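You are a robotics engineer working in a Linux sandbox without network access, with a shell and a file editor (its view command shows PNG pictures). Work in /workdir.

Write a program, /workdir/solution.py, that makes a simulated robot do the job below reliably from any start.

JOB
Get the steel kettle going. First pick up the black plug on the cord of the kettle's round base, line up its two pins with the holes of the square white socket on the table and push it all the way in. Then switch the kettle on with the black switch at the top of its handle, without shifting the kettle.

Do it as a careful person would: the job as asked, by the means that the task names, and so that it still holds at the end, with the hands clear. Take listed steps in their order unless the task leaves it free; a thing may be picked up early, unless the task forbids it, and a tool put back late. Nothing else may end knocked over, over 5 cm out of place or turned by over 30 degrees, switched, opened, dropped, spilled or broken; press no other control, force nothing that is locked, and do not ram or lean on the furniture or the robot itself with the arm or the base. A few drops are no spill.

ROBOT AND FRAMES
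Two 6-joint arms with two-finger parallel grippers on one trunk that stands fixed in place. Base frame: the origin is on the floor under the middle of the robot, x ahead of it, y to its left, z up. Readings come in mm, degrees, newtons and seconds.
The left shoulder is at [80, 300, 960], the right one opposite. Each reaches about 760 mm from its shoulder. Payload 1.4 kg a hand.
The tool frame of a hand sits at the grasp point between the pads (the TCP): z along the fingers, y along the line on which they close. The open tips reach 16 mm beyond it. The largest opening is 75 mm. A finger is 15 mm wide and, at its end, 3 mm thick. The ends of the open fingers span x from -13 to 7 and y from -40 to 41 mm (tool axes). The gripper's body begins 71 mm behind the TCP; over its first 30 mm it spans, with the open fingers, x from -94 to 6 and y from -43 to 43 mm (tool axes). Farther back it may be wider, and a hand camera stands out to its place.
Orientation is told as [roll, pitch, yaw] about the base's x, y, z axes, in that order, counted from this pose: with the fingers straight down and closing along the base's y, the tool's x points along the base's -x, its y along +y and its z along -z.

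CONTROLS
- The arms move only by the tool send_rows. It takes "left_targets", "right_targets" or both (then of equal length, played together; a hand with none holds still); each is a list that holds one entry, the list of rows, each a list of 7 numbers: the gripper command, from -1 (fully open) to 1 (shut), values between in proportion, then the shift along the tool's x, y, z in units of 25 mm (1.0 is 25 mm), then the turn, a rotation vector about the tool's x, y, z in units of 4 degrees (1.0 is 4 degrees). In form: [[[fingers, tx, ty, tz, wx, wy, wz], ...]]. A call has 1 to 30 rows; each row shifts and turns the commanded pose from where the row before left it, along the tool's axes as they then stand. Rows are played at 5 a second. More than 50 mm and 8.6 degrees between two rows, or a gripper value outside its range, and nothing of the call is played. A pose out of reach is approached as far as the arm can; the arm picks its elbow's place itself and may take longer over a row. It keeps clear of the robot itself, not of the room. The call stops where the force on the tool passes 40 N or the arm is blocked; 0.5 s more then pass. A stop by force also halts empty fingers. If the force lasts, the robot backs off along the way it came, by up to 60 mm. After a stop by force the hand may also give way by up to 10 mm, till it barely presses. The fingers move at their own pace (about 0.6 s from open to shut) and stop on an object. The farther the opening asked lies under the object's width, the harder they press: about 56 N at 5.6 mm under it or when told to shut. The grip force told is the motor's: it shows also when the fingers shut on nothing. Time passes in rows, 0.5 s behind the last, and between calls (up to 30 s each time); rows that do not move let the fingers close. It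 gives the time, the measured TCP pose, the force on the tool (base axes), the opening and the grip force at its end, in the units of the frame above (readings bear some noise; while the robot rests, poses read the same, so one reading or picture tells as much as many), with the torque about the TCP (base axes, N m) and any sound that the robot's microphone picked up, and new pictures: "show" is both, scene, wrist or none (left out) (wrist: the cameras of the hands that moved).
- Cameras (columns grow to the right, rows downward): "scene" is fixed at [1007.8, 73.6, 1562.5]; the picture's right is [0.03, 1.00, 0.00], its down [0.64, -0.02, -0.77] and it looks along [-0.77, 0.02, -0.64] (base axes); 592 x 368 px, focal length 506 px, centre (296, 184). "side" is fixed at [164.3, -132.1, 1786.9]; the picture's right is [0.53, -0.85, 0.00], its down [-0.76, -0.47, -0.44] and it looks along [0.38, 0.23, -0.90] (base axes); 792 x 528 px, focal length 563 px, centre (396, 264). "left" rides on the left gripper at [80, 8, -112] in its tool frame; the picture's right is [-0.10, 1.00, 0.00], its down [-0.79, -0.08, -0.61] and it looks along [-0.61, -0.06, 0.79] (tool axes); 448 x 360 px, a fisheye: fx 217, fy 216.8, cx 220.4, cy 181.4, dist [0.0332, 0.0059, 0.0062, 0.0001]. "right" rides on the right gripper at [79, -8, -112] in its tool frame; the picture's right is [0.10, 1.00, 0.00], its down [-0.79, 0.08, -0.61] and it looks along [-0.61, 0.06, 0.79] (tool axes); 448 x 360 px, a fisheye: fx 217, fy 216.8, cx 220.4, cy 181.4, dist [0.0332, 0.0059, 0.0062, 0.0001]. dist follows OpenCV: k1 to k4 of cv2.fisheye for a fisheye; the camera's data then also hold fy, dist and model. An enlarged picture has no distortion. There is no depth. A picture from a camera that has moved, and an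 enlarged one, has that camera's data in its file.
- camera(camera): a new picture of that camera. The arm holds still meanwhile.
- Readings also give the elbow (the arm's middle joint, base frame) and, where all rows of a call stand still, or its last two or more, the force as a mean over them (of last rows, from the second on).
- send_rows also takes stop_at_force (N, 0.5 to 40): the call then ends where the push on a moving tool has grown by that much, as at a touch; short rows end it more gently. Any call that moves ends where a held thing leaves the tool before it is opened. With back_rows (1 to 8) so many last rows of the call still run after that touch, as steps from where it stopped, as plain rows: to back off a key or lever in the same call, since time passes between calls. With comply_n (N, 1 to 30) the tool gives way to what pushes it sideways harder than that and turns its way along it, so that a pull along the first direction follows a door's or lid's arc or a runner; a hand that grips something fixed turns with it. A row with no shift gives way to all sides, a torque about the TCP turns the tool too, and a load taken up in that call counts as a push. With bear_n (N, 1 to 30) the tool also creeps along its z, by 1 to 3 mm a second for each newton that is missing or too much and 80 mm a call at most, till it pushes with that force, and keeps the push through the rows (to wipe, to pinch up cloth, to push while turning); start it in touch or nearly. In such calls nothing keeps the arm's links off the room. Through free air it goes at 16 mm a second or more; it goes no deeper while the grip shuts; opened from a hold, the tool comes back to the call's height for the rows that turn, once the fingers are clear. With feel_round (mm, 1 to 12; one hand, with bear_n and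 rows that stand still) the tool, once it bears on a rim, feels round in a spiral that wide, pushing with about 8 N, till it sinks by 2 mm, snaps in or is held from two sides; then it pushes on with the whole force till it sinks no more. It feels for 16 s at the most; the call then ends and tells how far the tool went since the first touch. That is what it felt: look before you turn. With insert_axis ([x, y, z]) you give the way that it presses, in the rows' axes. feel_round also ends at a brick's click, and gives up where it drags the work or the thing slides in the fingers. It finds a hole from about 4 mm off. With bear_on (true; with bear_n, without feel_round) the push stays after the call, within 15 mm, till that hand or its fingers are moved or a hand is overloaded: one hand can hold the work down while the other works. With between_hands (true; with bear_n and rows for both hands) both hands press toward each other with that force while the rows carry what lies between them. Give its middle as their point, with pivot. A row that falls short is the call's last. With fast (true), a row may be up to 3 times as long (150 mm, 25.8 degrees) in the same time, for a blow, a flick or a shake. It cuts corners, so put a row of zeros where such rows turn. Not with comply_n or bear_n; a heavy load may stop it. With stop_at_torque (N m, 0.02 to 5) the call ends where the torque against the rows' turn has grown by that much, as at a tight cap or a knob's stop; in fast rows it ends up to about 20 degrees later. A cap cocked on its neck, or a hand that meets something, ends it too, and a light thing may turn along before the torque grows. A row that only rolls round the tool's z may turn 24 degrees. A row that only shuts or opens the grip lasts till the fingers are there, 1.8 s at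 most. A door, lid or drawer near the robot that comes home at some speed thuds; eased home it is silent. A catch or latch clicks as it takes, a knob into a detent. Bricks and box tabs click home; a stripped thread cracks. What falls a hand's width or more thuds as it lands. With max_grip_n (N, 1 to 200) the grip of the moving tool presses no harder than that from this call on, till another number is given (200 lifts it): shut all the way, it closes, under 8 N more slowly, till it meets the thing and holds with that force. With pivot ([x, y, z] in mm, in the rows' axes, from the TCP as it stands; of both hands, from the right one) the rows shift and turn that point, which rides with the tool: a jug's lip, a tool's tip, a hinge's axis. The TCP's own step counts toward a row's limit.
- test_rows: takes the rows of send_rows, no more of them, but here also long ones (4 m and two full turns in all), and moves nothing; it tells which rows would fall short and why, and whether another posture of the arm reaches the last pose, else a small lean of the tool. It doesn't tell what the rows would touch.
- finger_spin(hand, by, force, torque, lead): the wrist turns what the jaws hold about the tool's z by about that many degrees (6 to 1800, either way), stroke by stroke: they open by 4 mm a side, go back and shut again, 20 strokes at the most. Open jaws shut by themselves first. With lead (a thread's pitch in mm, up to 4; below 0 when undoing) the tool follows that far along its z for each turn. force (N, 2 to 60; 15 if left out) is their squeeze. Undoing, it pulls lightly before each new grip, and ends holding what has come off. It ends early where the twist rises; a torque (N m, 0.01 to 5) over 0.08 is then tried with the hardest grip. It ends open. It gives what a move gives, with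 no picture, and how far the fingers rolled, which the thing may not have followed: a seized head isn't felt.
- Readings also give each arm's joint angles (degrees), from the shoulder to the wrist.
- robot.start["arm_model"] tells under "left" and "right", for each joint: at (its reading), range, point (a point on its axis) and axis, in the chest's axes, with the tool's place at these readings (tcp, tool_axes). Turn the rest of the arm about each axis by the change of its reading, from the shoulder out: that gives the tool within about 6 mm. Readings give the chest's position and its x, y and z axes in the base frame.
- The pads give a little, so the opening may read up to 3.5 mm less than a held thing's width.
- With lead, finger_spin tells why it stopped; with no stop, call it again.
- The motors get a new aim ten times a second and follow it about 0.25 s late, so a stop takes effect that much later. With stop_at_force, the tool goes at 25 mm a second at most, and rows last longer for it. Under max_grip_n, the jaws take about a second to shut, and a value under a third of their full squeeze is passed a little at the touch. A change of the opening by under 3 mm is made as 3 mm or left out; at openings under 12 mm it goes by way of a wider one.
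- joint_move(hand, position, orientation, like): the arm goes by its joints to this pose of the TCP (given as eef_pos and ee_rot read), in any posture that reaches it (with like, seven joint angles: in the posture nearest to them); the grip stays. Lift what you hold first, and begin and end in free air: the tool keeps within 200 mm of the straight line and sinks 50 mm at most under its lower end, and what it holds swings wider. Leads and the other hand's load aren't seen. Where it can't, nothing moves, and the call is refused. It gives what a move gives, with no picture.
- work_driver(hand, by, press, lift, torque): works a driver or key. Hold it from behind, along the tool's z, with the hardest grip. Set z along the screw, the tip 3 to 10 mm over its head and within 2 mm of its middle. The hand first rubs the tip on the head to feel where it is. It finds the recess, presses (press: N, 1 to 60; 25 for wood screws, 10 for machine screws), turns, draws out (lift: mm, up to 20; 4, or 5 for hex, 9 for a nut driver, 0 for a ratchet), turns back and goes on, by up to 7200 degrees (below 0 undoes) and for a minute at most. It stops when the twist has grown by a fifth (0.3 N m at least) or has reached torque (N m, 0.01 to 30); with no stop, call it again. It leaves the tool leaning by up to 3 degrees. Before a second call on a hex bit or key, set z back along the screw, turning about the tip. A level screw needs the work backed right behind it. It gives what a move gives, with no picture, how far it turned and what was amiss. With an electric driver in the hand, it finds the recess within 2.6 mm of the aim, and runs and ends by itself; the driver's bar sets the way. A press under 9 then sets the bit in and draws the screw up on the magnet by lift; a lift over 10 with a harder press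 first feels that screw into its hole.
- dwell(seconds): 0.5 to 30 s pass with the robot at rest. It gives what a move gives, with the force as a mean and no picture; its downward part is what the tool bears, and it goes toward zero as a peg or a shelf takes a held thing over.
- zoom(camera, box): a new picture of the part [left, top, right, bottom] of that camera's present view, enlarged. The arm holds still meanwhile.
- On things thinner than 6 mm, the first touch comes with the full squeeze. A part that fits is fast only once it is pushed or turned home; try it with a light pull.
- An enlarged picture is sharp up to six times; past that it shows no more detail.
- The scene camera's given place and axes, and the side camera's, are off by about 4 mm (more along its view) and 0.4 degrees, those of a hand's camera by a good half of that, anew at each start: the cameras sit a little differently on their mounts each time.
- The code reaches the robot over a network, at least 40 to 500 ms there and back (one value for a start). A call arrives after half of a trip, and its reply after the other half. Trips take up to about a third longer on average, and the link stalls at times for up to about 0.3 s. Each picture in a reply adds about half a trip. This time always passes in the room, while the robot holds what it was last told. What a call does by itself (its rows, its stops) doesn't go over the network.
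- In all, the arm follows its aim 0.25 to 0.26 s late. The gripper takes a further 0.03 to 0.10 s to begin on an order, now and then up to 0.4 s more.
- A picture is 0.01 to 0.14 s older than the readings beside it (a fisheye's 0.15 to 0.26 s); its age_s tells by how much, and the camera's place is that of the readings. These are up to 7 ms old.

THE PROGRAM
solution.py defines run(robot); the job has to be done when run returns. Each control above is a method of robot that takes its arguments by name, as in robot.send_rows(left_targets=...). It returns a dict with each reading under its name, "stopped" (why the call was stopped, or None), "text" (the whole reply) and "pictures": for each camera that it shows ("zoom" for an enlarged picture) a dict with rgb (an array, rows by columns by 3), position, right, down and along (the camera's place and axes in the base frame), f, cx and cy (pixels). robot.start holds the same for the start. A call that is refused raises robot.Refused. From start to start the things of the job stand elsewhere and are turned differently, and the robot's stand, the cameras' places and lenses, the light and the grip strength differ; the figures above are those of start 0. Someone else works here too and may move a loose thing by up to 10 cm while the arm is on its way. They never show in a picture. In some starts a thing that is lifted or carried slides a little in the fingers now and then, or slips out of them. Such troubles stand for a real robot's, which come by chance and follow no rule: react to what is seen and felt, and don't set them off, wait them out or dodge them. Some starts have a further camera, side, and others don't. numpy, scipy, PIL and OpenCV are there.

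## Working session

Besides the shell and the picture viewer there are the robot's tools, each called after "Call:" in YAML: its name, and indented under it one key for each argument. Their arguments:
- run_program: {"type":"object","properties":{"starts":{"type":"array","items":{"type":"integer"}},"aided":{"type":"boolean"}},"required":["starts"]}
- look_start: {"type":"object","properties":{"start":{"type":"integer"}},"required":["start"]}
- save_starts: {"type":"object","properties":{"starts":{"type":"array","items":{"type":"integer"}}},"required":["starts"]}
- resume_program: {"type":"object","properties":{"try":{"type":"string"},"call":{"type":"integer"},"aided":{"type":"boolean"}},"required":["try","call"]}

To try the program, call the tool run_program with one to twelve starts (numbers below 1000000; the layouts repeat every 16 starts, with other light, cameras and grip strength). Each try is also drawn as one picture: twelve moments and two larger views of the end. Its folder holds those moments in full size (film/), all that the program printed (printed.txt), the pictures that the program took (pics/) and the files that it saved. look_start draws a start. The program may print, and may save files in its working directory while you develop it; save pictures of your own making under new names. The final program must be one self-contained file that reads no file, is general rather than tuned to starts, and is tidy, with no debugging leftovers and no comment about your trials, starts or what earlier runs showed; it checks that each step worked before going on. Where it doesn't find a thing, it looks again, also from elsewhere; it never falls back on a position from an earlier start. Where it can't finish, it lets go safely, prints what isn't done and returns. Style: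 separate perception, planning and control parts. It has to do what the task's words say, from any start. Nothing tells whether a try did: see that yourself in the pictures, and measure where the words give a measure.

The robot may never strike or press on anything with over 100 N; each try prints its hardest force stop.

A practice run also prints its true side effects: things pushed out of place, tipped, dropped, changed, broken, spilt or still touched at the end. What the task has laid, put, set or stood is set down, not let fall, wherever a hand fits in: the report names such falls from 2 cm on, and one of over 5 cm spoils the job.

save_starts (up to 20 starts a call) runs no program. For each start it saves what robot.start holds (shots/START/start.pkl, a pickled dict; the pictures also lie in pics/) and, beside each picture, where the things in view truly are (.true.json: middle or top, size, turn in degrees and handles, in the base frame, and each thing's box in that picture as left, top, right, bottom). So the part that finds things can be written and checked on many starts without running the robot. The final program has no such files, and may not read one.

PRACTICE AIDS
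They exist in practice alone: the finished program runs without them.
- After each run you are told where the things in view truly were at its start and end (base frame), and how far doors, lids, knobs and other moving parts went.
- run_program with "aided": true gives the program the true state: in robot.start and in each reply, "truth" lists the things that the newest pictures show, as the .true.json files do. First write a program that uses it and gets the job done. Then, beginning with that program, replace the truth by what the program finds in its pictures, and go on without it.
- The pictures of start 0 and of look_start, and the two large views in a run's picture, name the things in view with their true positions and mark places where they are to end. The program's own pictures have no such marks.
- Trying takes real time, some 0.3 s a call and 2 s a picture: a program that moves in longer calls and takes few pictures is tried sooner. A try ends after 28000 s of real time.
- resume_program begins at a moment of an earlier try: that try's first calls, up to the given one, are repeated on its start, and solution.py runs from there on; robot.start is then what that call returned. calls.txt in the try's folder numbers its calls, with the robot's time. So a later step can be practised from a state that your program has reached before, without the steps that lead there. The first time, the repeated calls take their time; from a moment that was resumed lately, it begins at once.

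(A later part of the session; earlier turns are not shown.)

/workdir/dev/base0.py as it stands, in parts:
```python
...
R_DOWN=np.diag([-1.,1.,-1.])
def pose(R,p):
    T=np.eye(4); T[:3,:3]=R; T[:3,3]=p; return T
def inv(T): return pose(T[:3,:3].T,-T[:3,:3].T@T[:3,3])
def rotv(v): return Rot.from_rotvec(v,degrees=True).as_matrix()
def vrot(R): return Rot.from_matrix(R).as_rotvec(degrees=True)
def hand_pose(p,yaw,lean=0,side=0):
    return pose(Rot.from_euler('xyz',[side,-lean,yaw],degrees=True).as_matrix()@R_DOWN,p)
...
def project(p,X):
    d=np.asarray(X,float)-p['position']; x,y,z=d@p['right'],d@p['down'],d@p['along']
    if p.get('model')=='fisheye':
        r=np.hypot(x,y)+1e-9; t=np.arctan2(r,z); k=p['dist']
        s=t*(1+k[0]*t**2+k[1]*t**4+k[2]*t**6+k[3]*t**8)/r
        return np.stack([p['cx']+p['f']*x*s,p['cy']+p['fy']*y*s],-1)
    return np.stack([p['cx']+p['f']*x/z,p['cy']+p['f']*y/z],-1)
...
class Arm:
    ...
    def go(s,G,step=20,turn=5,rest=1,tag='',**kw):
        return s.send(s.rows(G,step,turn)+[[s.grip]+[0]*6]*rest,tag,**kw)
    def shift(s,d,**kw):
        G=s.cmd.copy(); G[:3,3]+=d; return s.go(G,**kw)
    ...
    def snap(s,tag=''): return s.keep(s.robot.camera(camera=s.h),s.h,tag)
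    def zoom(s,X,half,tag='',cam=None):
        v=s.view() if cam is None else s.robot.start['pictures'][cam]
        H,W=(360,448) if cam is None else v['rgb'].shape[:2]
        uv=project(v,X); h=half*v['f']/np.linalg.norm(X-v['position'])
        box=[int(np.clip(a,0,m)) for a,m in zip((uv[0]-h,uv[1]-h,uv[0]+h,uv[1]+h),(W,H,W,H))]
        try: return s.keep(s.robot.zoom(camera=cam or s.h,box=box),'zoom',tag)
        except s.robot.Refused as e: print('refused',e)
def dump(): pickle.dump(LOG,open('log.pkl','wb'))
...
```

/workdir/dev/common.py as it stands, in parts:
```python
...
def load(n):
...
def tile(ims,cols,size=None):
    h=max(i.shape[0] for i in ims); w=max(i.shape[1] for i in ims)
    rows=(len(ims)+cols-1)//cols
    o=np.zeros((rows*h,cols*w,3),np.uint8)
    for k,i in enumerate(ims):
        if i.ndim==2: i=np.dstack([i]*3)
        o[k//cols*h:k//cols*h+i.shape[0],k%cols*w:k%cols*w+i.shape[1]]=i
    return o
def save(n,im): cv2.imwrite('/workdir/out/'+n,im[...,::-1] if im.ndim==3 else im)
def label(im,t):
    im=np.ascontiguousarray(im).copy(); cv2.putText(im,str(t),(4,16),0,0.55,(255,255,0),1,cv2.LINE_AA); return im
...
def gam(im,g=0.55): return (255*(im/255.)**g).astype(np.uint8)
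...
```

```bash
cd /workdir/dev; ls ../runs/004_start4; head -28 ../runs/004_start4/printed.txt | cut -c6-150; python3 -c "
from common import *
L=pickle.load(open('../runs/004_start4/log.pkl','rb'))
P=[l for l in L if l['kind']=='pic']
print([p['tag'] for p in P][:16])
save('a.png',tile([gam(P[i]['pic']['rgb'],.8) for i in (0,1,2,3,7,14)],3))
save('b.png',tile([gam(P[i]['pic']['rgb'],.7) for i in (4,5)],2))
"
```

```text
calls.txt
film
film.png
log.pkl
pics
printed.txt
solution.py
zero t 1.0 at [302.1 302.8 889.5] err [0.  0.2 0. ] [0. 0. 0.] F [ 0.15 -0.06  0.38] q [ -0.3   7.6   0.  117.7  55.6  90.5  -0.3] open 74.9
zero t 1.9 at [302.1 302.8 889.5] err [0.  0.2 0. ] [0. 0. 0.] F [0.34 0.24 0.22] q [ -0.3   7.6   0.  117.7  55.6  90.5  -0.3] open 74.9
up t 3.9 at [301.3 243.1 966.1] err [-0.8  0.5 -3.4] [ 0.1  0.5 -0.2] F [-1.7  1.6 -1.6] q [ 11.5   5.4   0.  102.2  73.6  90.3  11.3] open 74.9
zero t 4.9 at [301.3 243.1 966.1] err [-0.8  0.5 -3.4] [ 0.1  0.5 -0.2] F [-1.19  1.13 -1.98] q [ 11.5   5.4   0.  102.2  73.6  90.3  11.3] open 
zero t 5.8 at [301.3 243.1 966.1] err [-0.8  0.5 -3.4] [ 0.1  0.5 -0.2] F [-1.32  1.18 -2.34] q [ 11.5   5.4   0.  102.2  73.6  90.3  11.3] open 
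mid t 8.2 at [326.9 101.8 960.8] err [-3.1  1.8  0.8] [0.  0.7 0.4] F [-3.4  2.8 -1.8] q [36.3 14.2  0.  92.  64.4 89.9  1.8] open 74.9
over t 11.5 at [465.5 -38.5 859.6] err [-1.5  3.5  2.6] [0.4 0.2 0.7] F [-3.9  3.3 -0.3] q [39.4 39.8  0.  82.5 23.1 87.3 -4.1] open 74.9
v t 13.1 at [469.1 -41.6 824.8] err [2.1 0.4 7.8] [-0.2 -0.5  0.7] F [0.9 0.  2.1] q [39.4 43.2  0.  85.5 15.9 87.3 -4.2] open 74.9
v t 14.7 at [465.1 -40.9 810. ] err [-1.9  1.1 -7. ] [0.7 0.7 0.1] F [ 2.3 -3.5 -0.8] q [ 39.   39.    0.  105.4 -13.3  85.6  -3.8] open 74.9
v t 16.6 at [468.  -41.7 811. ] err [1.  0.3 4. ] [-0.4 -0.4 -0.5] F [-2.6  3.6  1.2] q [ 42.2  42.5   0.   92.7   5.6 100.7  12.9] open 74.9
v t 19.2 at [467.1 -42.8 811.6] err [ 0.1 -0.8  4.6] [-0.4 -0.6  0.2] F [-1.6  0.5  0.4] q [ 36.4  43.5   0.   90.3   9.1  72.3 -22.5] open 74.9
v t 21.1 at [435.7 -10.2 828.1] err [-1.3  1.8 -8.9] [ 0.6  0.6 -0.2] F [ 1.   0.5 -2.5] q [39.2 41.4  0.  83.9 30.6 87.5 -5.5] open 74.9
v t 22.7 at [467.6 -42.1 824.3] err [ 0.6 -0.1  7.3] [-0.5 -0.2 -0.2] F [-1.8  1.2  1.2] q [ 44.5  43.7   0.   85.9  14.8 104.5  -0.5] open 74.9
v t 24.8 at [467.3 -42.8 821.8] err [ 0.3 -0.8  4.8] [-0.3 -0.4  0.3] F [-3.2  1.9  1.1] q [34.4 46.1  0.  81.7 19.4 69.3 -9. ] open 74.9
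v t 26.2 at [468.  -42.4 803.4] err [ 1.  -0.4  1.4] [-0.3  0.  -0.4] F [ 2.1 -1.7  0.8] q [39.3 45.5  0.  86.5 12.9 86.3 -4.9] open 74.9
step0 t 27.4 at [468.1 -42.3 803.3] err [-0.4 -0.3  1.3] [-0.3  0.  -0.4] F [ 0.3 -0.8  0.4] q [39.2 45.6  0.  86.5 12.9 86.3 -4.9] open 74.9
step0 t 28.4 at [469.2 -41.7 803.6] err [-0.8  0.3  1.6] [-0.3  0.  -0.3] F [-3.5  3.5  0.2] q [39.1 45.6  0.  86.4 13.  86.3 -4.9] open 74.9
step0 t 29.5 at [471.1 -43.  805.6] err [-0.4 -1.   3.6] [-0.5 -0.3 -0.2] F [-2.9  1.2  1. ] q [39.1 45.7  0.  85.9 13.  86.3 -4.9] open 74.9
step0 t 30.5 at [471.7 -42.7 805.4] err [-1.3 -0.7  3.4] [-0.5 -0.3 -0.1] F [-4.4  3.  -0.3] q [39.  45.7  0.  85.8 13.1 86.3 -4.9] open 74.9
step0 t 31.6 at [473.8 -43.9 806.5] err [-0.7 -1.9  4.5] [-0.6 -0.4 -0.1] F [-5.2  3.4  0.4] q [39.  46.   0.  85.1 13.3 86.3 -4.9] open 74.9
step0 t 32.6 at [475.9 -44.1 806.9] err [-0.1 -2.1  4.9] [-0.7 -0.5 -0. ] F [-4.7  3.  -0.2] q [38.8 46.3  0.  84.6 13.5 86.3 -4.9] open 74.9
step0 t 33.7 at [475.6 -44.3 806.9] err [ 1.1 -2.3  4.9] [-0.7 -0.5 -0. ] F [-1.8  0.8  2.1] q [38.9 46.3  0.  84.6 13.5 86.3 -4.9] open 74.9
step0 t 34.7 at [475.3 -44.7 806.8] err [ 2.3 -2.7  4.8] [-0.7 -0.5 -0.1] F [ 1.5 -1.1  0.7] q [38.9 46.2  0.  84.7 13.4 86.3 -4.9] open 74.9
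step0 t 35.8 at [473.  -43.5 804.8] err [ 1.5 -1.5  2.8] [-0.5 -0.2 -0.1] F [ 1.2 -0.3  0.4] q [39.  46.2  0.  85.1 13.4 86.3 -4.9] open 74.9
step0 t 36.8 at [470.7 -42.  802.2] err [0.7 0.  0.2] [-0.2  0.2 -0.2] F [ 2.2 -2.6 -0.1] q [39.  46.2  0.  85.6 13.3 86.3 -4.9] open 74.9
step0 t 37.9 at [468.9 -41.4 800.6] err [ 0.4  0.6 -1.4] [-0.   0.3 -0.2] F [ 4.4 -1.5  0.1] q [39.1 46.1  0.  86.  13.2 86.3 -4.9] open 74.9
step0 t 38.9 at [467.6 -40.3 798.4] err [ 0.6  1.7 -3.6] [ 0.1  0.5 -0.2] F [ 3.4 -2.2 -0.8] q [39.1 46.1  0.  86.5 13.  86.3 -4.9] open 74.9
step1 t 40.0 at [466.6 -39.  796.9] err [-0.4  1.5 -5.1] [ 0.2  0.7 -0.2] F [ 3.9 -3.1 -1.4] q [39.1 46.1  0.  86.8 12.9 86.3 -4.9] open 74.9
['mid', 'plug', 'over', 'sock', 'hand', 'hand', 'sock', 'sock', 'sock', 'sock', 'sock', 'sock', 'sock', 'sock', 'near', 'step0']
```

View /workdir/out/a.png

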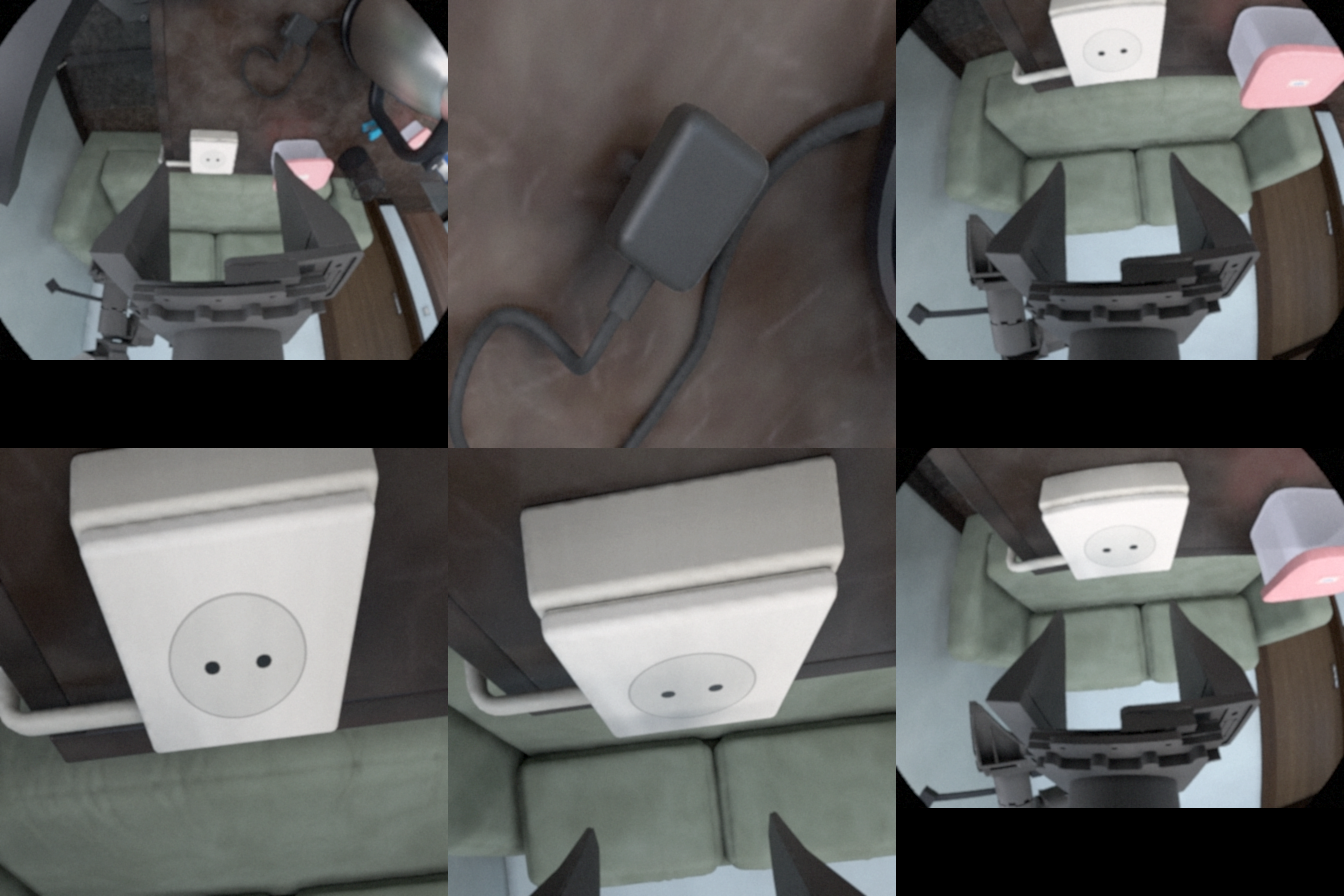

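View /workdir/out/b.png

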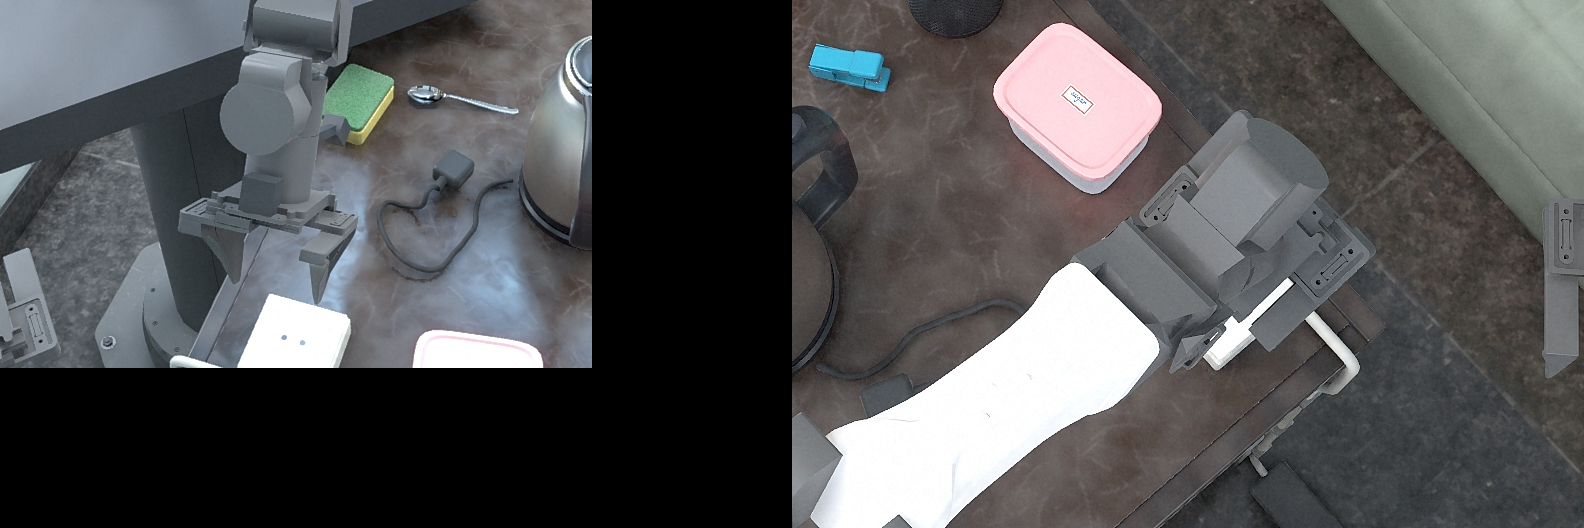

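```bash
cd /workdir/dev; python3 -c "
from common import *
ims=[]
for n,idx in ((4,(8,9)),(20,(9,10)),(30,(8,11))):
  L=pickle.load(open(f'../runs/004_start{n}/log.pkl','rb'))
  P=[l for l in L if l['kind']=='pic']
  ims+=[P[i]['pic']['rgb'] for i in idx]
save('a.png',tile(ims,3))
"
```

```text
(no output)
```

View /workdir/out/a.png

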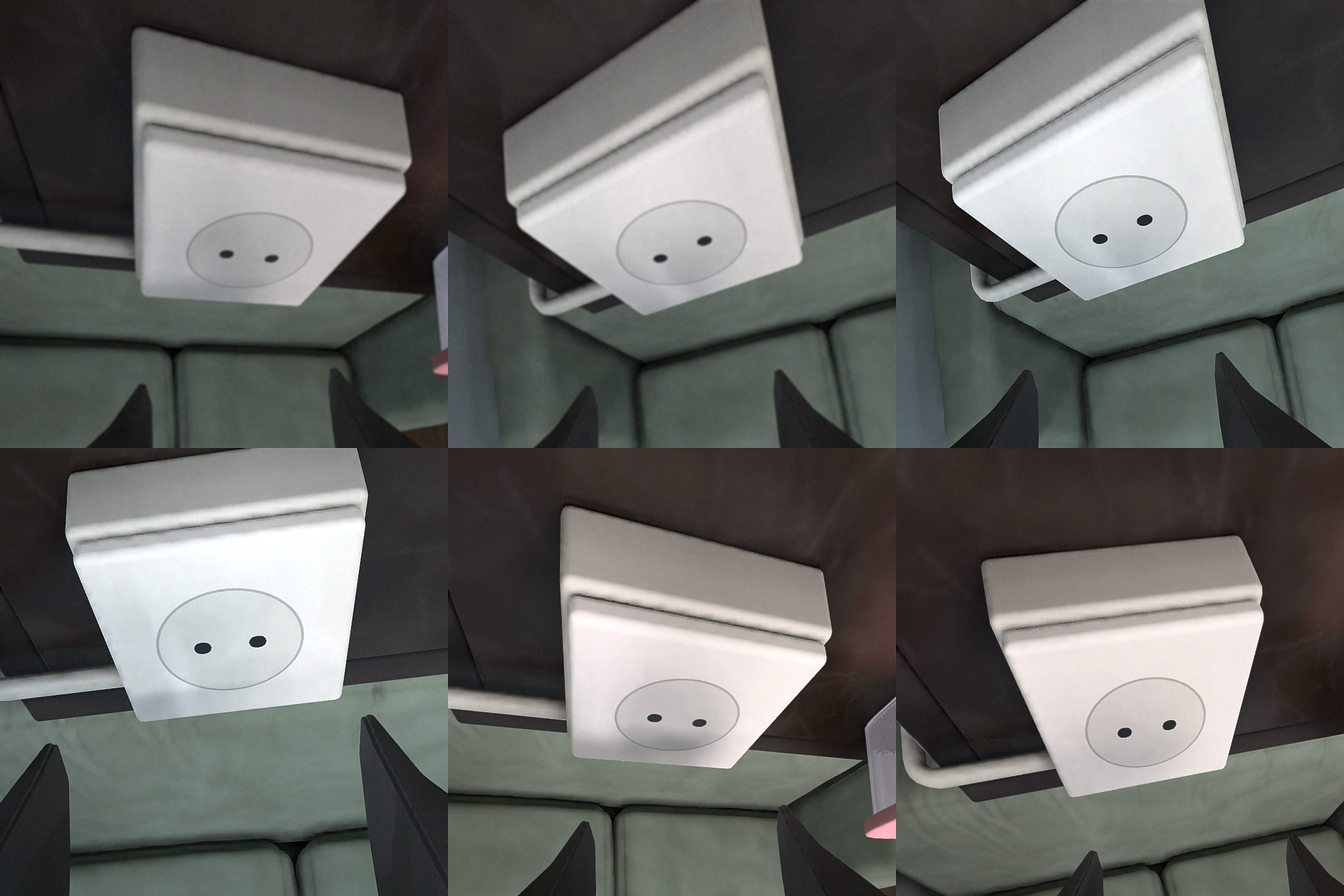

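```bash
cd /workdir/dev; cat > sockfit0.py <<'E'
from common import *
from base0 import *
from scipy.optimize import least_squares
from scipy import ndimage as ni
def rbox(half,r,c=(0,0,0),n=5):
    a,b=np.meshgrid(np.linspace(0,np.pi/2,n),np.linspace(0,np.pi/2,n)); d=np.c_[(np.cos(a)*np.cos(b)).ravel(),(np.sin(a)*np.cos(b)).ravel(),np.sin(b).ravel()]
    s=np.array([[i,j,k] for i in(-1,1) for j in(-1,1) for k in (-1,1)])
    return (s[:,None]*(np.array(half)-r+r*d)[None]).reshape(-1,3)+c
def app(T,X): return X@T[:3,:3].T+T[:3,3]
def outline(p,X,sp=6):
    uv=project(p,X); idx=cv2.convexHull(uv.astype(np.float32),returnPoints=False).ravel(); j=np.roll(idx,-1)
    e=uv[j]-uv[idx]; l=np.linalg.norm(e,axis=1); c=np.r_[0,np.cumsum(l)]; s=np.arange(0,c[-1],sp); k=np.searchsorted(c,s,'right')-1; t=(s-c[k])/l[k]
    n=np.c_[e[k,1],-e[k,0]]/l[k,None]
    return idx[k],j[k],t,n,uv[idx].astype(np.float32)
def parts(g):
    a,r,b,zb,rb=g[:5]
    return [rbox((a,a,5),r,(0,0,-5-g[7])),rbox((b,b,(g[8]-zb)/2),rb,(0,0,-(g[8]+zb)/2))]
def prof(G,uv,n,w):
    s=np.arange(-w,w+.01,.5); P=uv[:,None]+s[None,:,None]*n[:,None]
    ok=((P>1)&(P<446)).all((1,2))
    return s,ni.map_coordinates(G,[P[...,1]-OFF,P[...,0]-OFF],order=1),ok
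OFF=0.5
def peak(s,v):
    k=np.clip(v.argmax(1),1,len(s)-2); i=np.arange(len(v)); a,b,c=v[i,k-1],v[i,k],v[i,k+1]
    return s[k]+.5*np.clip(.5*(a-c)/(a-2*b+c-1e-9),-1,1),b
def holes(p):
    G=p['rgb'].mean(2).astype(np.float32); cl=cv2.morphologyEx(cv2.GaussianBlur(G,(0,0),1),cv2.MORPH_CLOSE,np.ones((31,31)))
    m=(G<.65*cl)&(cl>150); lab,n=ni.label(m); out=[]
    for i,sl in enumerate(ni.find_objects(lab)):
        k=lab==i+1; A=k.sum()
        if A<20 or A>500: continue
        ring=ni.binary_dilation(k,iterations=6)&~ni.binary_dilation(k,iterations=3)
        if G[ring].min()<.85*np.median(G[ring]): continue
        w=np.clip(np.median(G[ring])*.9-G,0,None)*ni.binary_dilation(k,iterations=2); y,x=ni.center_of_mass(w); out.append((x+OFF,y+OFF))
    return np.array(sorted(out))
th=np.linspace(0,2*np.pi,60,endpoint=False); CIR=np.c_[np.cos(th),np.sin(th),0*th]
def measure(p,T,g,w):
    G=cv2.GaussianBlur(p['rgb'].mean(2).astype(np.float32),(0,0),1); Ps=parts(g); O=[outline(p,app(T,X)) for X in Ps]; M=[]
    for k,(X,(i,j,t,n,h)) in enumerate(zip(Ps,O)):
        uv=project(p,app(T,X[i]*(1-t[:,None])+X[j]*t[:,None]))
        vis=np.array([cv2.pointPolygonTest(O[1-k][4],tuple(map(float,u)),True)<0 for u in uv])
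        s,v,ok=prof(G,uv,n,w); d,m=peak(s,-np.gradient(v,axis=1)); ok&=vis&(m>5)
        M.append((i[ok],j[ok],t[ok,None],n[ok],(uv+d[:,None]*n)[ok]))
    uv=project(p,app(T,CIR*g[5])); e=np.roll(uv,-1,0)-np.roll(uv,1,0); n=np.c_[e[:,1],-e[:,0]]; n/=np.linalg.norm(n,axis=1)[:,None]
    s,v,ok=prof(G,uv,n,w); d,m=peak(s,ni.gaussian_filter1d(v,2,axis=1,order=2))
    return M,(n,uv+d[:,None]*n)
def resid(p,T,g,M,ring,H):
    r=[((project(p,app(T,X[i]*(1-t)+X[j]*t))-u)*n).sum(1) for X,(i,j,t,n,u) in zip(parts(g),M)]
    r.append(((project(p,app(T,CIR*g[5]))-ring[1])*ring[0]).sum(1))
    r.append(3*(project(p,app(T,np.array([[g[6],0,g[9]],[-g[6],0,g[9]]])))-H).ravel())
    return np.concatenate(r)
def dT(x): return pose(rotv(x[3:6]),x[:3])
def fit(p,T,g,ws=(30,20,10,5,3)):
    H=holes(p)
    if len(H)!=2: return None
    if ws[0]>10:
        x=least_squares(lambda x:np.r_[(project(p,app(T@dT(x),np.array([[9.5,0,0],[-9.5,0,0]])))-H).ravel(),x[:3]/20,x[3:]/4],np.zeros(6)).x; T=T@dT(x)
    for w in ws:
        M,ring=measure(p,T,g,w); o=least_squares(lambda x:resid(p,T@dT(x),g,M,ring,H),np.zeros(6),loss='cauchy',f_scale=w/5); T=T@dT(o.x)
    return T,M,ring,H,np.median(abs(o.fun))
if __name__=='__main__':
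    g=np.array([42,2.5,44,8,2.5,24,9.5,0.3,37,0])
    V=[]
    for n,S in ((4,(467,-42,757)),(20,(467,-42,757)),(30,(502,-7,757))):
        for l in pickle.load(open(f'../runs/004_start{n}/log.pkl','rb')):
            if l['kind']=='pic' and l['tag'][:2] in('so','st'):
                T0=pose(rotv([0,0,-135]),S); V.append(dict(l,n=n,T0=T0,Ts=T0))
    W=[v for v in V if v['tag']=='sock']
    for it in range(3):
        for v in W: v['f']=fit(v['pic'],v['Ts'],g,(30,20,10,8) if it==0 else (5,3)); v['Ts']=v['f'][0]
        for _ in range(3):
            A=np.zeros((10,10)); b=np.zeros(10); K=[]
            for v in W:
                f=lambda x:resid(v['pic'],v['Ts']@dT(x),g+x[6:],*v['f'][1:4]); r=f(np.zeros(16)); J=np.array([(f(e*1e-3)-r)/1e-3 for e in np.eye(16)]).T
                w=1/(1+(r/(2 if it==0 else .6))**2); Hh=J.T@(J*w[:,None]); gg=J.T@(w*r); Hi=np.linalg.inv(Hh[:6,:6])
                A+=Hh[6:,6:]-Hh[6:,:6]@Hi@Hh[:6,6:]; b+=gg[6:]-Hh[6:,:6]@Hi@gg[:6]; K.append((Hi,Hh,gg))
            A[6,6]+=1e9; d=-np.linalg.solve(A,b); g=g+d
            for v,(Hi,Hh,gg) in zip(W,K): v['Ts']=v['Ts']@dT(-Hi@(gg[:6]+Hh[:6,6:]@d))
        print(g,np.mean([v['f'][4] for v in W]))
    for v in V:
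        f=fit(v['pic'],v['Ts'],g); v['Ts']=f[0]; E=v['T0']@inv(f[0]); Tt=E@v['T']; v['true']=Tt; v['res']=f[4]; v.pop('f',0); v['pic'].pop('rgb')
        if v['tag']=='sock' or v['n']==4: print(v['n'],v['tag'],v['q'],'dp',(Tt-v['T'])[:3,3].round(1),'dr(tool)',vrot(v['T'][:3,:3].T@Tt[:3,:3]),round(f[4],2))
    pickle.dump(V,open('cal0.pkl','wb'))
E
python3 sockfit0.py
```

```text
[41.99  3.02 44.03  9.26  3.07 24.78  9.5   0.17 37.23 -0.  ] 0.40129749111954344
[41.98  2.97 44.05  9.31  3.1  24.78  9.5   0.2  37.23 -0.  ] 0.08087943169460077
[41.98  2.97 44.05  9.3   3.1  24.78  9.5   0.2  37.24 -0.  ] 0.0807936768451772
4 sock [39.4 39.8  0.  82.5 23.1 87.3 -4.1] dp [-3.2 -7.5  4.3] dr(tool) [-1.18 -3.67  1.06] 0.08
4 sock [39.4 43.2  0.  85.5 15.9 87.3 -4.2] dp [-3.  -7.6  4.6] dr(tool) [-1.17 -3.64  1.06] 0.11
4 sock [ 39.   39.    0.  105.4 -13.3  85.6  -3.8] dp [-5.9 -7.9  7.4] dr(tool) [-0.87 -3.57  1.55] 0.18
4 sock [ 42.2  42.5   0.   92.7   5.6 100.7  12.9] dp [-4.5 -7.7  5.4] dr(tool) [ 0.06 -3.74  0.27] 0.09
4 sock [ 36.4  43.5   0.   90.3   9.1  72.3 -22.5] dp [-3.6 -8.2  4.9] dr(tool) [-2.12 -2.88  2.19] 0.09
4 sock [39.2 41.4  0.  83.9 30.6 87.5 -5.5] dp [-2.5 -8.5  1.3] dr(tool) [-1.2  -3.61  0.98] 0.07
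4 sock [ 44.5  43.7   0.   85.9  14.8 104.5  -0.5] dp [-4.6 -8.4  4.6] dr(tool) [-0.64 -3.62 -0.01] 0.14
4 sock [34.4 46.1  0.  81.7 19.4 69.3 -9. ] dp [-3.7 -8.5  2.9] dr(tool) [-1.47 -3.29  2.42] 0.1
4 sock [39.3 45.5  0.  86.5 12.9 86.3 -4.9] dp [-3.3 -7.3  4. ] dr(tool) [-1.09 -3.66  1.22] 0.12
4 step0 [39.2 45.6  0.  86.5 12.9 86.3 -4.9] dp [-3.4 -7.4  4.1] dr(tool) [-1.11 -3.68  1.24] 0.11
4 step0 [39.1 45.6  0.  86.4 13.  86.3 -4.9] dp [-4.2 -8.4  4.2] dr(tool) [-1.01 -3.67  1.32] 0.12
4 step0 [39.1 45.7  0.  85.9 13.  86.3 -4.9] dp [-4.3 -8.4  4.6] dr(tool) [-1.01 -3.67  1.32] 0.13
4 step0 [39.  45.7  0.  85.8 13.1 86.3 -4.9] dp [-4.8 -9.2  4.3] dr(tool) [-0.98 -3.68  1.38] 0.13
4 step0 [39.  46.   0.  85.1 13.3 86.3 -4.9] dp [-4.9 -9.1  4.3] dr(tool) [-1.   -3.68  1.38] 0.15
4 step0 [38.8 46.3  0.  84.6 13.5 86.3 -4.9] dp [-4.5 -8.9  4.4] dr(tool) [-1.04 -3.67  1.34] 0.14
4 step0 [38.9 46.3  0.  84.6 13.5 86.3 -4.9] dp [-4.2 -8.7  4.4] dr(tool) [-1.02 -3.67  1.31] 0.15
4 step0 [38.9 46.2  0.  84.7 13.4 86.3 -4.9] dp [-4.1 -8.3  4.3] dr(tool) [-1.05 -3.63  1.29] 0.12
4 step0 [39.  46.2  0.  85.1 13.4 86.3 -4.9] dp [-3.5 -7.8  4.1] dr(tool) [-1.1  -3.64  1.23] 0.13
4 step0 [39.  46.2  0.  85.6 13.3 86.3 -4.9] dp [-3.4 -7.8  3.8] dr(tool) [-1.11 -3.66  1.2 ] 0.12
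4 step0 [39.1 46.1  0.  86.  13.2 86.3 -4.9] dp [-2.8 -7.3  4.1] dr(tool) [-1.13 -3.71  1.19] 0.13
4 step0 [39.1 46.1  0.  86.5 13.  86.3 -4.9] dp [-2.9 -7.1  3.8] dr(tool) [-1.12 -3.62  1.19] 0.13
4 step1 [39.1 46.1  0.  86.8 12.9 86.3 -4.9] dp [-3.2 -7.4  3.6] dr(tool) [-1.11 -3.64  1.23] 0.16
4 step1 [39.  46.1  0.  87.1 12.7 86.3 -4.9] dp [-3.4 -7.6  3.7] dr(tool) [-1.15 -3.61  1.24] 0.14
4 step1 [38.9 46.   0.  87.5 12.5 86.2 -4.9] dp [-4.1 -8.4  3.9] dr(tool) [-1.09 -3.58  1.34] 0.17
4 step1 [38.8 45.7  0.  88.  12.4 86.2 -4.9] dp [-4.3 -9.1  3.3] dr(tool) [-1.07 -3.56  1.39] 0.15
4 step1 [38.7 45.7  0.  88.  12.4 86.2 -5. ] dp [-4.6 -9.   3.7] dr(tool) [-1.05 -3.58  1.39] 0.15
4 step1 [38.7 45.6  0.  88.4 12.2 86.2 -5. ] dp [-4.7 -9.   3.7] dr(tool) [-1.06 -3.59  1.4 ] 0.16
4 step1 [38.7 45.6  0.  88.4 12.2 86.2 -5. ] dp [-4.3 -8.7  3.6] dr(tool) [-1.06 -3.58  1.36] 0.15
4 step1 [38.8 45.6  0.  88.4 12.2 86.2 -5. ] dp [-3.8 -7.9  3.7] dr(tool) [-1.12 -3.59  1.32] 0.15
4 step1 [38.9 45.6  0.  88.4 12.2 86.3 -5. ] dp [-3.3 -7.4  3.8] dr(tool) [-1.14 -3.59  1.24] 0.14
4 step1 [38.9 45.6  0.  88.3 12.2 86.3 -5. ] dp [-3.  -7.3  3.5] dr(tool) [-1.2  -3.57  1.24] 0.16
4 step1 [39.  45.6  0.  88.1 12.2 86.3 -4.9] dp [-2.9 -7.   3.7] dr(tool) [-1.16 -3.59  1.19] 0.15
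4 step1 [39.2 45.6  0.  87.6 12.2 86.3 -4.8] dp [-3.1 -7.2  3.9] dr(tool) [-1.13 -3.65  1.21] 0.14
20 sock [39.2 39.6  0.  82.9 22.9 87.3 -4.3] dp [ 1.  -8.  10.3] dr(tool) [-1.28 -4.1   1.09] 0.1
20 sock [39.4 43.3  0.  85.5 15.6 87.3 -4.3] dp [ 1.7 -7.7 10.6] dr(tool) [-1.29 -4.05  1.04] 0.08
20 sock [ 39.   39.2   0.  105.  -13.1  85.4  -3.9] dp [-2.6 -7.4 13.9] dr(tool) [-1.03 -3.95  1.55] 0.06
20 sock [ 42.2  42.5   0.   92.6   5.7 100.9  13. ] dp [-1.  -6.1 10.7] dr(tool) [-0.   -4.07  0.26] 0.1
20 sock [ 36.5  43.6   0.   89.8   9.7  72.5 -22.3] dp [-0.1 -9.9 11.3] dr(tool) [-2.25 -3.35  2.25] 0.07
20 sock [39.  41.1  0.  84.6 30.  87.2 -5.6] dp [ 2.6 -9.6  6.7] dr(tool) [-1.3  -4.01  1.02] 0.09
20 sock [ 44.4  43.9   0.   85.9  14.7 104.3  -0.8] dp [-0.6 -8.6 10.6] dr(tool) [-0.79 -3.92 -0.03] 0.06
20 sock [34.5 46.1  0.  81.5 19.6 69.5 -9.2] dp [ 1.2 -8.7  8.4] dr(tool) [-1.53 -3.71  2.44] 0.05
20 sock [39.2 45.5  0.  86.7 12.6 86.3 -5.1] dp [ 1.4 -7.6 10. ] dr(tool) [-1.22 -4.04  1.22] 0.05Traceback (most recent call last):
  File "/workdir/dev/sockfit0.py", line 81, in <module>
    f=fit(v['pic'],v['Ts'],g); v['Ts']=f[0]; E=v['T0']@inv(f[0]); Tt=E@v['T']; v['true']=Tt; v['res']=f[4]; v.pop('f',0); v['pic'].pop('rgb')
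                                       ~^^^
TypeError: 'NoneType' object is not subscriptable
```

```bash
cd /workdir/dev; sed -i "s/v\['Ts'\],g); v\['Ts'\]=f\[0\]; E=/v['Ts'],g)\n        if f is None: continue\n        v['Ts']=f[0]; E=/; s/if v\['tag'\]=='sock' or v\['n'\]==4/if v['tag']=='sock' and v['n']==30/" sockfit0.py; python3 sockfit0.py | tail -9
cat > kin0.py <<'E'
from common import *
from base0 import *
from scipy.optimize import least_squares
def fk(m,q):
    T=np.eye(4)
    for p,a,d in zip(m['point'],m['axis'],np.array(q)-m['at']):
        R=rotv(np.array(a)*d); T=T@pose(R,p-R@p)
    T=T@pose(Rot.from_matrix(np.array(m['tool_axes']).T).as_matrix(),m['tcp']); T[2,3]+=960; return T
if __name__=='__main__':
  for n in (0,1,4,9):
    for h in ('left','right'):
        m=load(n)[0]['arm_model'][h]; T=np.eye(4); out=[]
        for p,a,d in zip(m['point'],m['axis'],np.array([0,0,0,90,90,90,0])-m['at']):
            out.append((T@np.r_[p,1])[:3]); R=rotv(np.array(a)*d); T=T@pose(R,p-R@p)
        F=fk(m,[0,0,0,90,90,90,0])
        print(np.array(out)[[0,1,3,4,5,6]].round(1).tolist(),F[:3,3],vrot(F[:3,:3]@R_DOWN))
  V=pickle.load(open('cal0.pkl','rb'))
  for n in (4,20,30):
    m=load(n)[0]['arm_model']['left']; W=[v for v in V if v['n']==n and 'true' in v and v['tag']=='sock']
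    print('fk check',np.abs([(fk(m,v['q'])-v['T'])[:3,3] for v in W]).max(0))
    def res(x):
        r=[]
        for v in W:
            T=fk(m,v['q']+np.insert(x[:6],2,0))@inv(fk(m,v['q']))@v['T']@pose(rotv(x[9:12]),x[6:9]); r+=[(T-v['true'])[:3,3],vrot(T[:3,:3]@v['true'][:3,:3].T)*8]
        return np.r_[np.concatenate(r),x[6:9]/4,x[9:12]/.5]
    o=least_squares(res,np.zeros(12)); print(n,o.x); print(o.fun[:-6].reshape(-1,6).std(0)/[1,1,1,8,8,8])
E
python3 kin0.py
```

```text
30 sock [33.8 41.8  0.  79.  25.  83.8 -9. ] dp [-2.6 -1.8 -0.2] dr(tool) [-0.18 -0.99 -0.39] 0.07
30 sock [33.9 44.8  0.  82.3 17.8 83.8 -8.9] dp [-2.2 -1.7 -0.5] dr(tool) [-0.2  -0.92 -0.41] 0.05
30 sock [ 32.8  40.4   0.  102.6 -11.3  80.7  -8.4] dp [-2.9 -1.6  0.6] dr(tool) [-0.13 -0.88 -0.23] 0.08
30 sock [36.3 43.   0.  92.   5.  96.9  8.2] dp [-0.9  0.5 -0. ] dr(tool) [-0.   -0.95 -0.69] 0.06
30 sock [ 30.6  45.7   0.   85.9  13.2  68.9 -27.6] dp [-2.6 -1.8  0.1] dr(tool) [-0.52 -0.77 -0.21] 0.07
30 sock [ 33.1  42.8   0.   81.8  31.8  84.7 -11.2] dp [-0.8 -0.  -1.5] dr(tool) [-0.33 -0.95 -0.66] 0.05
30 sock [ 38.4  44.4   0.   84.9  13.9 100.8  -6. ] dp [-1.  -0.1 -0.7] dr(tool) [-0.01 -0.94 -0.79] 0.05
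30 sock [ 28.9  49.1   0.   76.1  24.1  66.6 -14.2] dp [-2.5 -1.6 -0.5] dr(tool) [-0.36 -0.86 -0.19] 0.05
30 sock [33.5 47.8  0.  84.  14.6 83.3 -9.6] dp [-1.1  0.3 -1.1] dr(tool) [-0.26 -0.85 -0.56] 0.06
[[60.0, 300.0, -40.9], [80.0, 300.0, 0.0], [80.0, 300.0, 264.0], [325.1, 300.0, 324.0], [364.6, 300.0, 250.0], [325.1, 300.0, 214.7]] [ 281.07  300.03 1043.72] [ 0. -0.  0.]
[[60.0, -300.0, -40.9], [80.0, -300.0, 0.0], [80.0, -300.0, 264.0], [325.0, -300.0, 323.9], [364.5, -300.0, 250.0], [325.0, -300.0, 214.6]] [ 281.02 -300.03 1043.71] [0.   0.01 0.01]
[[60.0, 300.0, -40.9], [80.0, 300.0, 0.0], [80.0, 299.9, 264.0], [325.0, 300.0, 324.0], [364.4, 300.1, 250.0], [324.9, 300.0, 214.7]] [ 280.98  300.02 1043.65] [-0.01  0.   -0.  ]
[[60.0, -300.0, -40.9], [80.0, -300.0, 0.0], [80.0, -300.0, 264.0], [325.0, -300.0, 324.0], [364.5, -300.1, 250.1], [324.9, -300.0, 214.7]] [ 281.02 -300.05 1043.7 ] [0. 0. 0.]
[[60.0, 300.0, -40.9], [80.0, 300.0, 0.0], [80.0, 300.0, 264.0], [325.0, 299.9, 324.0], [364.5, 300.0, 250.0], [325.0, 300.0, 214.7]] [ 281.02  299.99 1043.68] [-0.  0. -0.]
[[60.0, -300.0, -40.9], [80.0, -300.0, 0.0], [80.0, -300.0, 264.0], [325.1, -300.0, 324.0], [364.5, -300.0, 250.0], [325.0, -300.0, 214.7]] [ 281.02 -300.02 1043.68] [ 0. -0. -0.]
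[[60.0, 300.0, -40.9], [80.0, 300.0, 0.0], [80.0, 300.0, 264.0], [325.0, 299.9, 324.0], [364.5, 300.0, 250.1], [325.0, 300.0, 214.7]] [ 280.98  300.03 1043.72] [-0.    0.    0.01]
[[60.0, -300.0, -40.9], [80.0, -300.0, 0.0], [79.9, -300.0, 264.0], [325.0, -300.0, 324.0], [364.5, -300.0, 250.0], [325.0, -300.0, 214.7]] [ 281.05 -299.95 1043.75] [ 0.   -0.01 -0.  ]
fk check [0.31 0.54 0.51]
4 [ 0.88 -2.21  3.69 -5.36  0.79 -0.31  3.74 -3.08  2.26 -0.52  0.19  0.03]
[0.45 0.96 0.53 0.11 0.12 0.14]
fk check [0.5  0.38 0.37]
20 [ 0.76 -2.36  3.67 -5.34  0.58 -0.44 -1.3  -0.76  0.73 -0.76 -0.04  0.  ]
[0.61 1.04 0.66 0.11 0.12 0.12]
fk check [0.57 0.44 0.51]
30 [ 0.04 -1.4   2.25 -1.83 -0.01  0.6   0.54 -0.56  3.79 -0.1   0.03  0.  ]
[0.62 0.76 0.43 0.06 0.05 0.1 ]
```

```bash
cd /workdir/dev; cat >> base0.py <<'E'
import builtins
def quiet():
    f=open('log.txt','w',buffering=1); g=globals(); g['print']=lambda *a,**k: builtins.print(*a,**k,file=f)
E
cat > e2.py <<'E'
def run(robot):
    quiet()
    try: body(robot)
    finally: dump()
def body(robot):
    T={t['name']:t for t in robot.start['truth']}
    L=Arm(robot,'left'); R=Arm(robot,'right')
    S=np.array(T['socket']['centre']); S[2]=757
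    P=np.array(T['kettle base plug']['centre']); W=np.array(T['kettle switch']['centre']); K=np.array(T['steel kettle']['centre'])
    L.shift([0,-60,80],tag='up')
    for roll,g in ((0,-1),(0,0),(90,-1)):
        L.grip=g
        L.go(hand_pose([560,120,1150],-20,90)@pose(rotv([0,0,roll]),[0,0,0]),tag='show',rest=4)
        for cam in ('scene','side'): L.zoom((L.T@[-10,0,-130,1])[:3],170,'hand',cam)
    L.go(hand_pose([400,100,1050],-30,40),tag='mid'); L.snap('mid')
    L.go(hand_pose(W+[30,-20,80],-20,25),tag='sw'); L.snap('sw'); L.zoom(W,45,'sw')
    L.go(hand_pose(W+[10,-10,50],-45,10),tag='sw'); L.snap('sw'); L.zoom(W,45,'sw')
    L.go(hand_pose([300,450,1050],30,20),tag='away'); L.snap('away')
    for cam in ('scene','side'): L.zoom(K,170,'kettle',cam)
    R.go(hand_pose([400,0,930],50,40)); R.snap('r'); R.zoom(P,50,'plug'); R.zoom(K,170,'kettle')
    R.go(hand_pose(S+[0,0,70],45,35)); R.zoom(S,75,'sock');R.zoom(P,50,'plug'); R.zoom(K,170,'kettle')
    R.go(hand_pose([380,120,860],70,85)); R.snap('r'); R.zoom(P,50,'plug'); R.zoom(K,170,'kettle')
    R.go(hand_pose([400,150,1020],45,85)); R.snap('r'); R.zoom(W,50,'sw'); R.zoom(K,170,'kettle')
E
cat base0.py e2.py > ../solution.py
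```

```text
(no output)
```

Call:
run_program:
  starts: [30]
  aided: true

```text
start 30: the program ran to its end; ended at 54 s after 38 calls; force stops 0; side effects: none; picture: runs/005_start30/film.png
truly, at the start (base frame, mm): kettle base plug middle [394.0, 184.0, 741.0], turned 70.0 degrees; socket middle [502.0, -7.0, 746.0], turned -135.0 degrees; kettle switch middle [543.0, 305.0, 922.0], turned to -0.0 degrees (shut 0.0, open 12.0); teaspoon middle [288.0, 320.0, 727.0], turned -129.0 degrees; kettle lid middle [476.0, 374.0, 923.0], turned to -0.0 degrees (shut 0.0, open 85.0); sponge middle [237.0, 194.0, 736.0]; steel kettle middle [489.0, 359.0, 831.0], turned -45.0 degrees; kettle base middle [474.0, 375.0, 733.0], turned -135.0 degrees; kettle base cord middle [464.0, 192.0, 733.0]; small purple bottle cap middle [534.0, 541.0, 786.0], turned -135.0 degrees; small purple bottle middle [534.0, 541.0, 755.0], turned -135.0 degrees; sugar box lid middle [633.0, 117.0, 786.0], turned -127.0 degrees; small blue stapler arm middle [668.0, 308.0, 741.0], turned to -0.0 degrees (shut 0.0, open 13.0); small blue stapler middle [668.0, 308.0, 730.0], turned -100.0 degrees; sugar box middle [633.0, 117.0, 754.0], turned -127.0 degrees
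truly, at the end (base frame, mm): kettle base plug middle [394.0, 184.0, 741.0], turned 70.0 degrees; socket middle [502.0, -7.0, 746.0], turned -135.0 degrees; kettle switch middle [543.0, 305.0, 922.0], turned to -0.0 degrees (shut 0.0, open 12.0); kettle lid middle [476.0, 374.0, 923.0], turned to -0.0 degrees (shut 0.0, open 85.0); teaspoon middle [288.0, 320.0, 727.0], turned -129.0 degrees; kettle base cord middle [464.0, 192.0, 733.0]; sponge middle [237.0, 194.0, 736.0]; steel kettle middle [489.0, 359.0, 831.0], turned -45.0 degrees; sugar box lid middle [633.0, 117.0, 786.0], turned -127.0 degrees; kettle base middle [474.0, 375.0, 733.0], turned -135.0 degrees; sugar box middle [633.0, 117.0, 754.0], turned -127.0 degrees; small purple bottle cap middle [534.0, 541.0, 786.0], turned -135.0 degrees; small blue stapler arm middle [668.0, 308.0, 741.0], turned to -0.0 degrees (shut 0.0, open 13.0); small purple bottle middle [534.0, 541.0, 755.0], turned -135.0 degrees; small blue stapler middle [668.0, 308.0, 730.0], turned -100.0 degrees; black mesh pen cup middle [746.0, 230.0, 769.0], turned -135.0 degrees
truly, parts that move: kettle switch turns from 0 (shut) to 12 (open) degrees: -0 at the start, -0 to -0 on the way, -0 at the end; kettle lid turns from 0 (shut) to 85 (open) degrees: -0 at the start, -0 to -0 on the way, -0 at the end; small blue stapler arm turns from 0 (shut) to 13 (open) degrees: -0 at the start, -0 to -0 on the way, -0 at the end
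```

```bash
cd /workdir/dev; cut -c1-130 ../runs/005_start30/log.txt; cat > v1.py <<'E'
from common import *
from base0 import *
L=pickle.load(open('../runs/005_start30/log.pkl','rb'))
P=[l for l in L if l['kind']=='pic']
print([(i,p['tag']) for i,p in enumerate(P)])
def rect(l,axis,off):
    s=1.8; a,z=np.meshgrid(np.arange(-140,140,1/s),np.arange(-300,40,1/s)); X=np.zeros(a.shape+(3,)); X[...,axis]=a; X[...,1-axis]=off; X[...,2]=z
    uv=project(l['pic'],X@l['T'][:3,:3].T+l['T'][:3,3]).astype(np.float32); im=gam(cv2.remap(l['pic']['rgb'],uv[...,0],uv[...,1],1),.7)
    print('cam in tool',(inv(l['T'])@np.r_[l['pic']['position'],1]))
    for v in range(-100,140,50): cv2.line(im,(int((v+140)*s),0),(int((v+140)*s),999),(255,255,0),1); cv2.putText(im,str(v),(int((v+140)*s)+2,12),0,.4,(255,0,0))
    for v in range(-250,40,50): cv2.line(im,(0,int((v+300)*s)),(999,int((v+300)*s)),(255,255,0),1); cv2.putText(im,str(v),(2,int((v+300)*s)-2),0,.4,(255,0,0))
    return im
save('a.png',tile([rect(P[1],1,-44),rect(P[3],1,-44),rect(P[5],0,0)],3))
save('b.png',tile([cv2.resize(gam(p['pic']['rgb'],.8),None,fx=.7,fy=.7,interpolation=cv2.INTER_AREA) for p in P[6:] if p['pic']['rgb'].shape[1]==448],5))
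E
python3 v1.py
```

```text
left up t 1.9 at [306.  239.9 962.1] err [ 0.8  1.6 -2.5] [-0.1  0.4 -0.2] F [-0.7  0.7 -1.9] q [ 11.5   5.7   0.  102.8  71.9  89
left show t 7.3 at [ 559.1  120.8 1150.5] err [-0.9  0.8  0.5] [-0.4  0.4  0. ] F [-3.61  1.28 -1.09] q [ 19.6   4.2   0.  105.8 -
left show t 10.3 at [ 559.2  120.  1151.5] err [-0.8  0.   1.5] [-0.5  0.1  0.1] F [-1.51  1.08  0.47] q [ 19.7   4.3   0.  105.8 
left show t 16.5 at [ 559.8  121.2 1155.4] err [-0.2  1.2  5.4] [-0.3 -0.3 -0.3] F [0.36 0.32 2.69] q [ 26.3   6.5   0.  113.  -29
left mid t 22.4 at [ 401.2   98.4 1050.4] err [ 1.2 -1.6  0.4] [ 0.  -0.4 -0.3] F [ 1.9 -1.9  1.4] q [30.7  1.1  0.  94.  44.6 90.
left sw t 26.6 at [ 572.8  282.4 1006.1] err [-0.2 -2.6  4.1] [-0.2 -0.7  0.2] F [ 1.2 -0.3  0.8] q [  0.8  55.2   0.   17.   83.4
left sw t 28.6 at [ 571.8  282.3 1003.8] err [ 18.8 -12.7  31.8] [ -8.4 -12.8  25. ] F [ 1.2 -0.2  1. ] q [  0.8  55.2   0.   17.5
left away t 33.8 at [ 271.7  321.  1003.4] err [ -28.3 -129.   -46.6] [ -8.3 -13.1  23.9] F [2.7 0.7 2.1] q [ -8.5 -31.9   0.  124
right  t 39.4 at [397.2  -4.3 930.4] err [-2.8 -4.3  0.4] [-0.1  0.2 -0.4] F [-2.4 -2.4 -0.5] q [ 39.6  14.9   0.  105.3  20.4  83
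right  t 43.4 at [498.9  -7.6 830.7] err [-3.1 -0.6  3.7] [ 0.1 -0.1  0. ] F [-4.7 -2.1  1. ] q [ 32.2  42.    0.   85.8  17.6  82
right  t 48.3 at [382.7 119.3 866.5] err [ 2.7 -0.7  6.5] [ 0.4 -0.6 -0.6] F [0.4 0.8 2.3] q [ 45.2  41.6   0.  126.9 -73.6  65.9 
right  t 52.5 at [ 399.1  147.8 1011.7] err [-0.9 -2.2 -8.3] [-1.   0.3  0.4] F [-0.6 -0.1 -2.1] q [ 55.9  20.3   0.  113.8 -38.2 
[(0, 'hand'), (1, 'hand'), (2, 'hand'), (3, 'hand'), (4, 'hand'), (5, 'hand'), (6, 'mid'), (7, 'sw'), (8, 'sw'), (9, 'sw'), (10, 'sw'), (11, 'away'), (12, 'kettle'), (13, 'kettle'), (14, 'r'), (15, 'plug'), (16, 'kettle'), (17, 'sock'), (18, 'plug'), (19, 'kettle'), (20, 'r'), (21, 'plug'), (22, 'kettle'), (23, 'r'), (24, 'sw'), (25, 'kettle')]
cam in tool [-705.   -164.93 -192.85    1.  ]
cam in tool [-705.17 -163.37 -189.63    1.  ]
cam in tool [-162.35  703.24 -184.38    1.  ]
```

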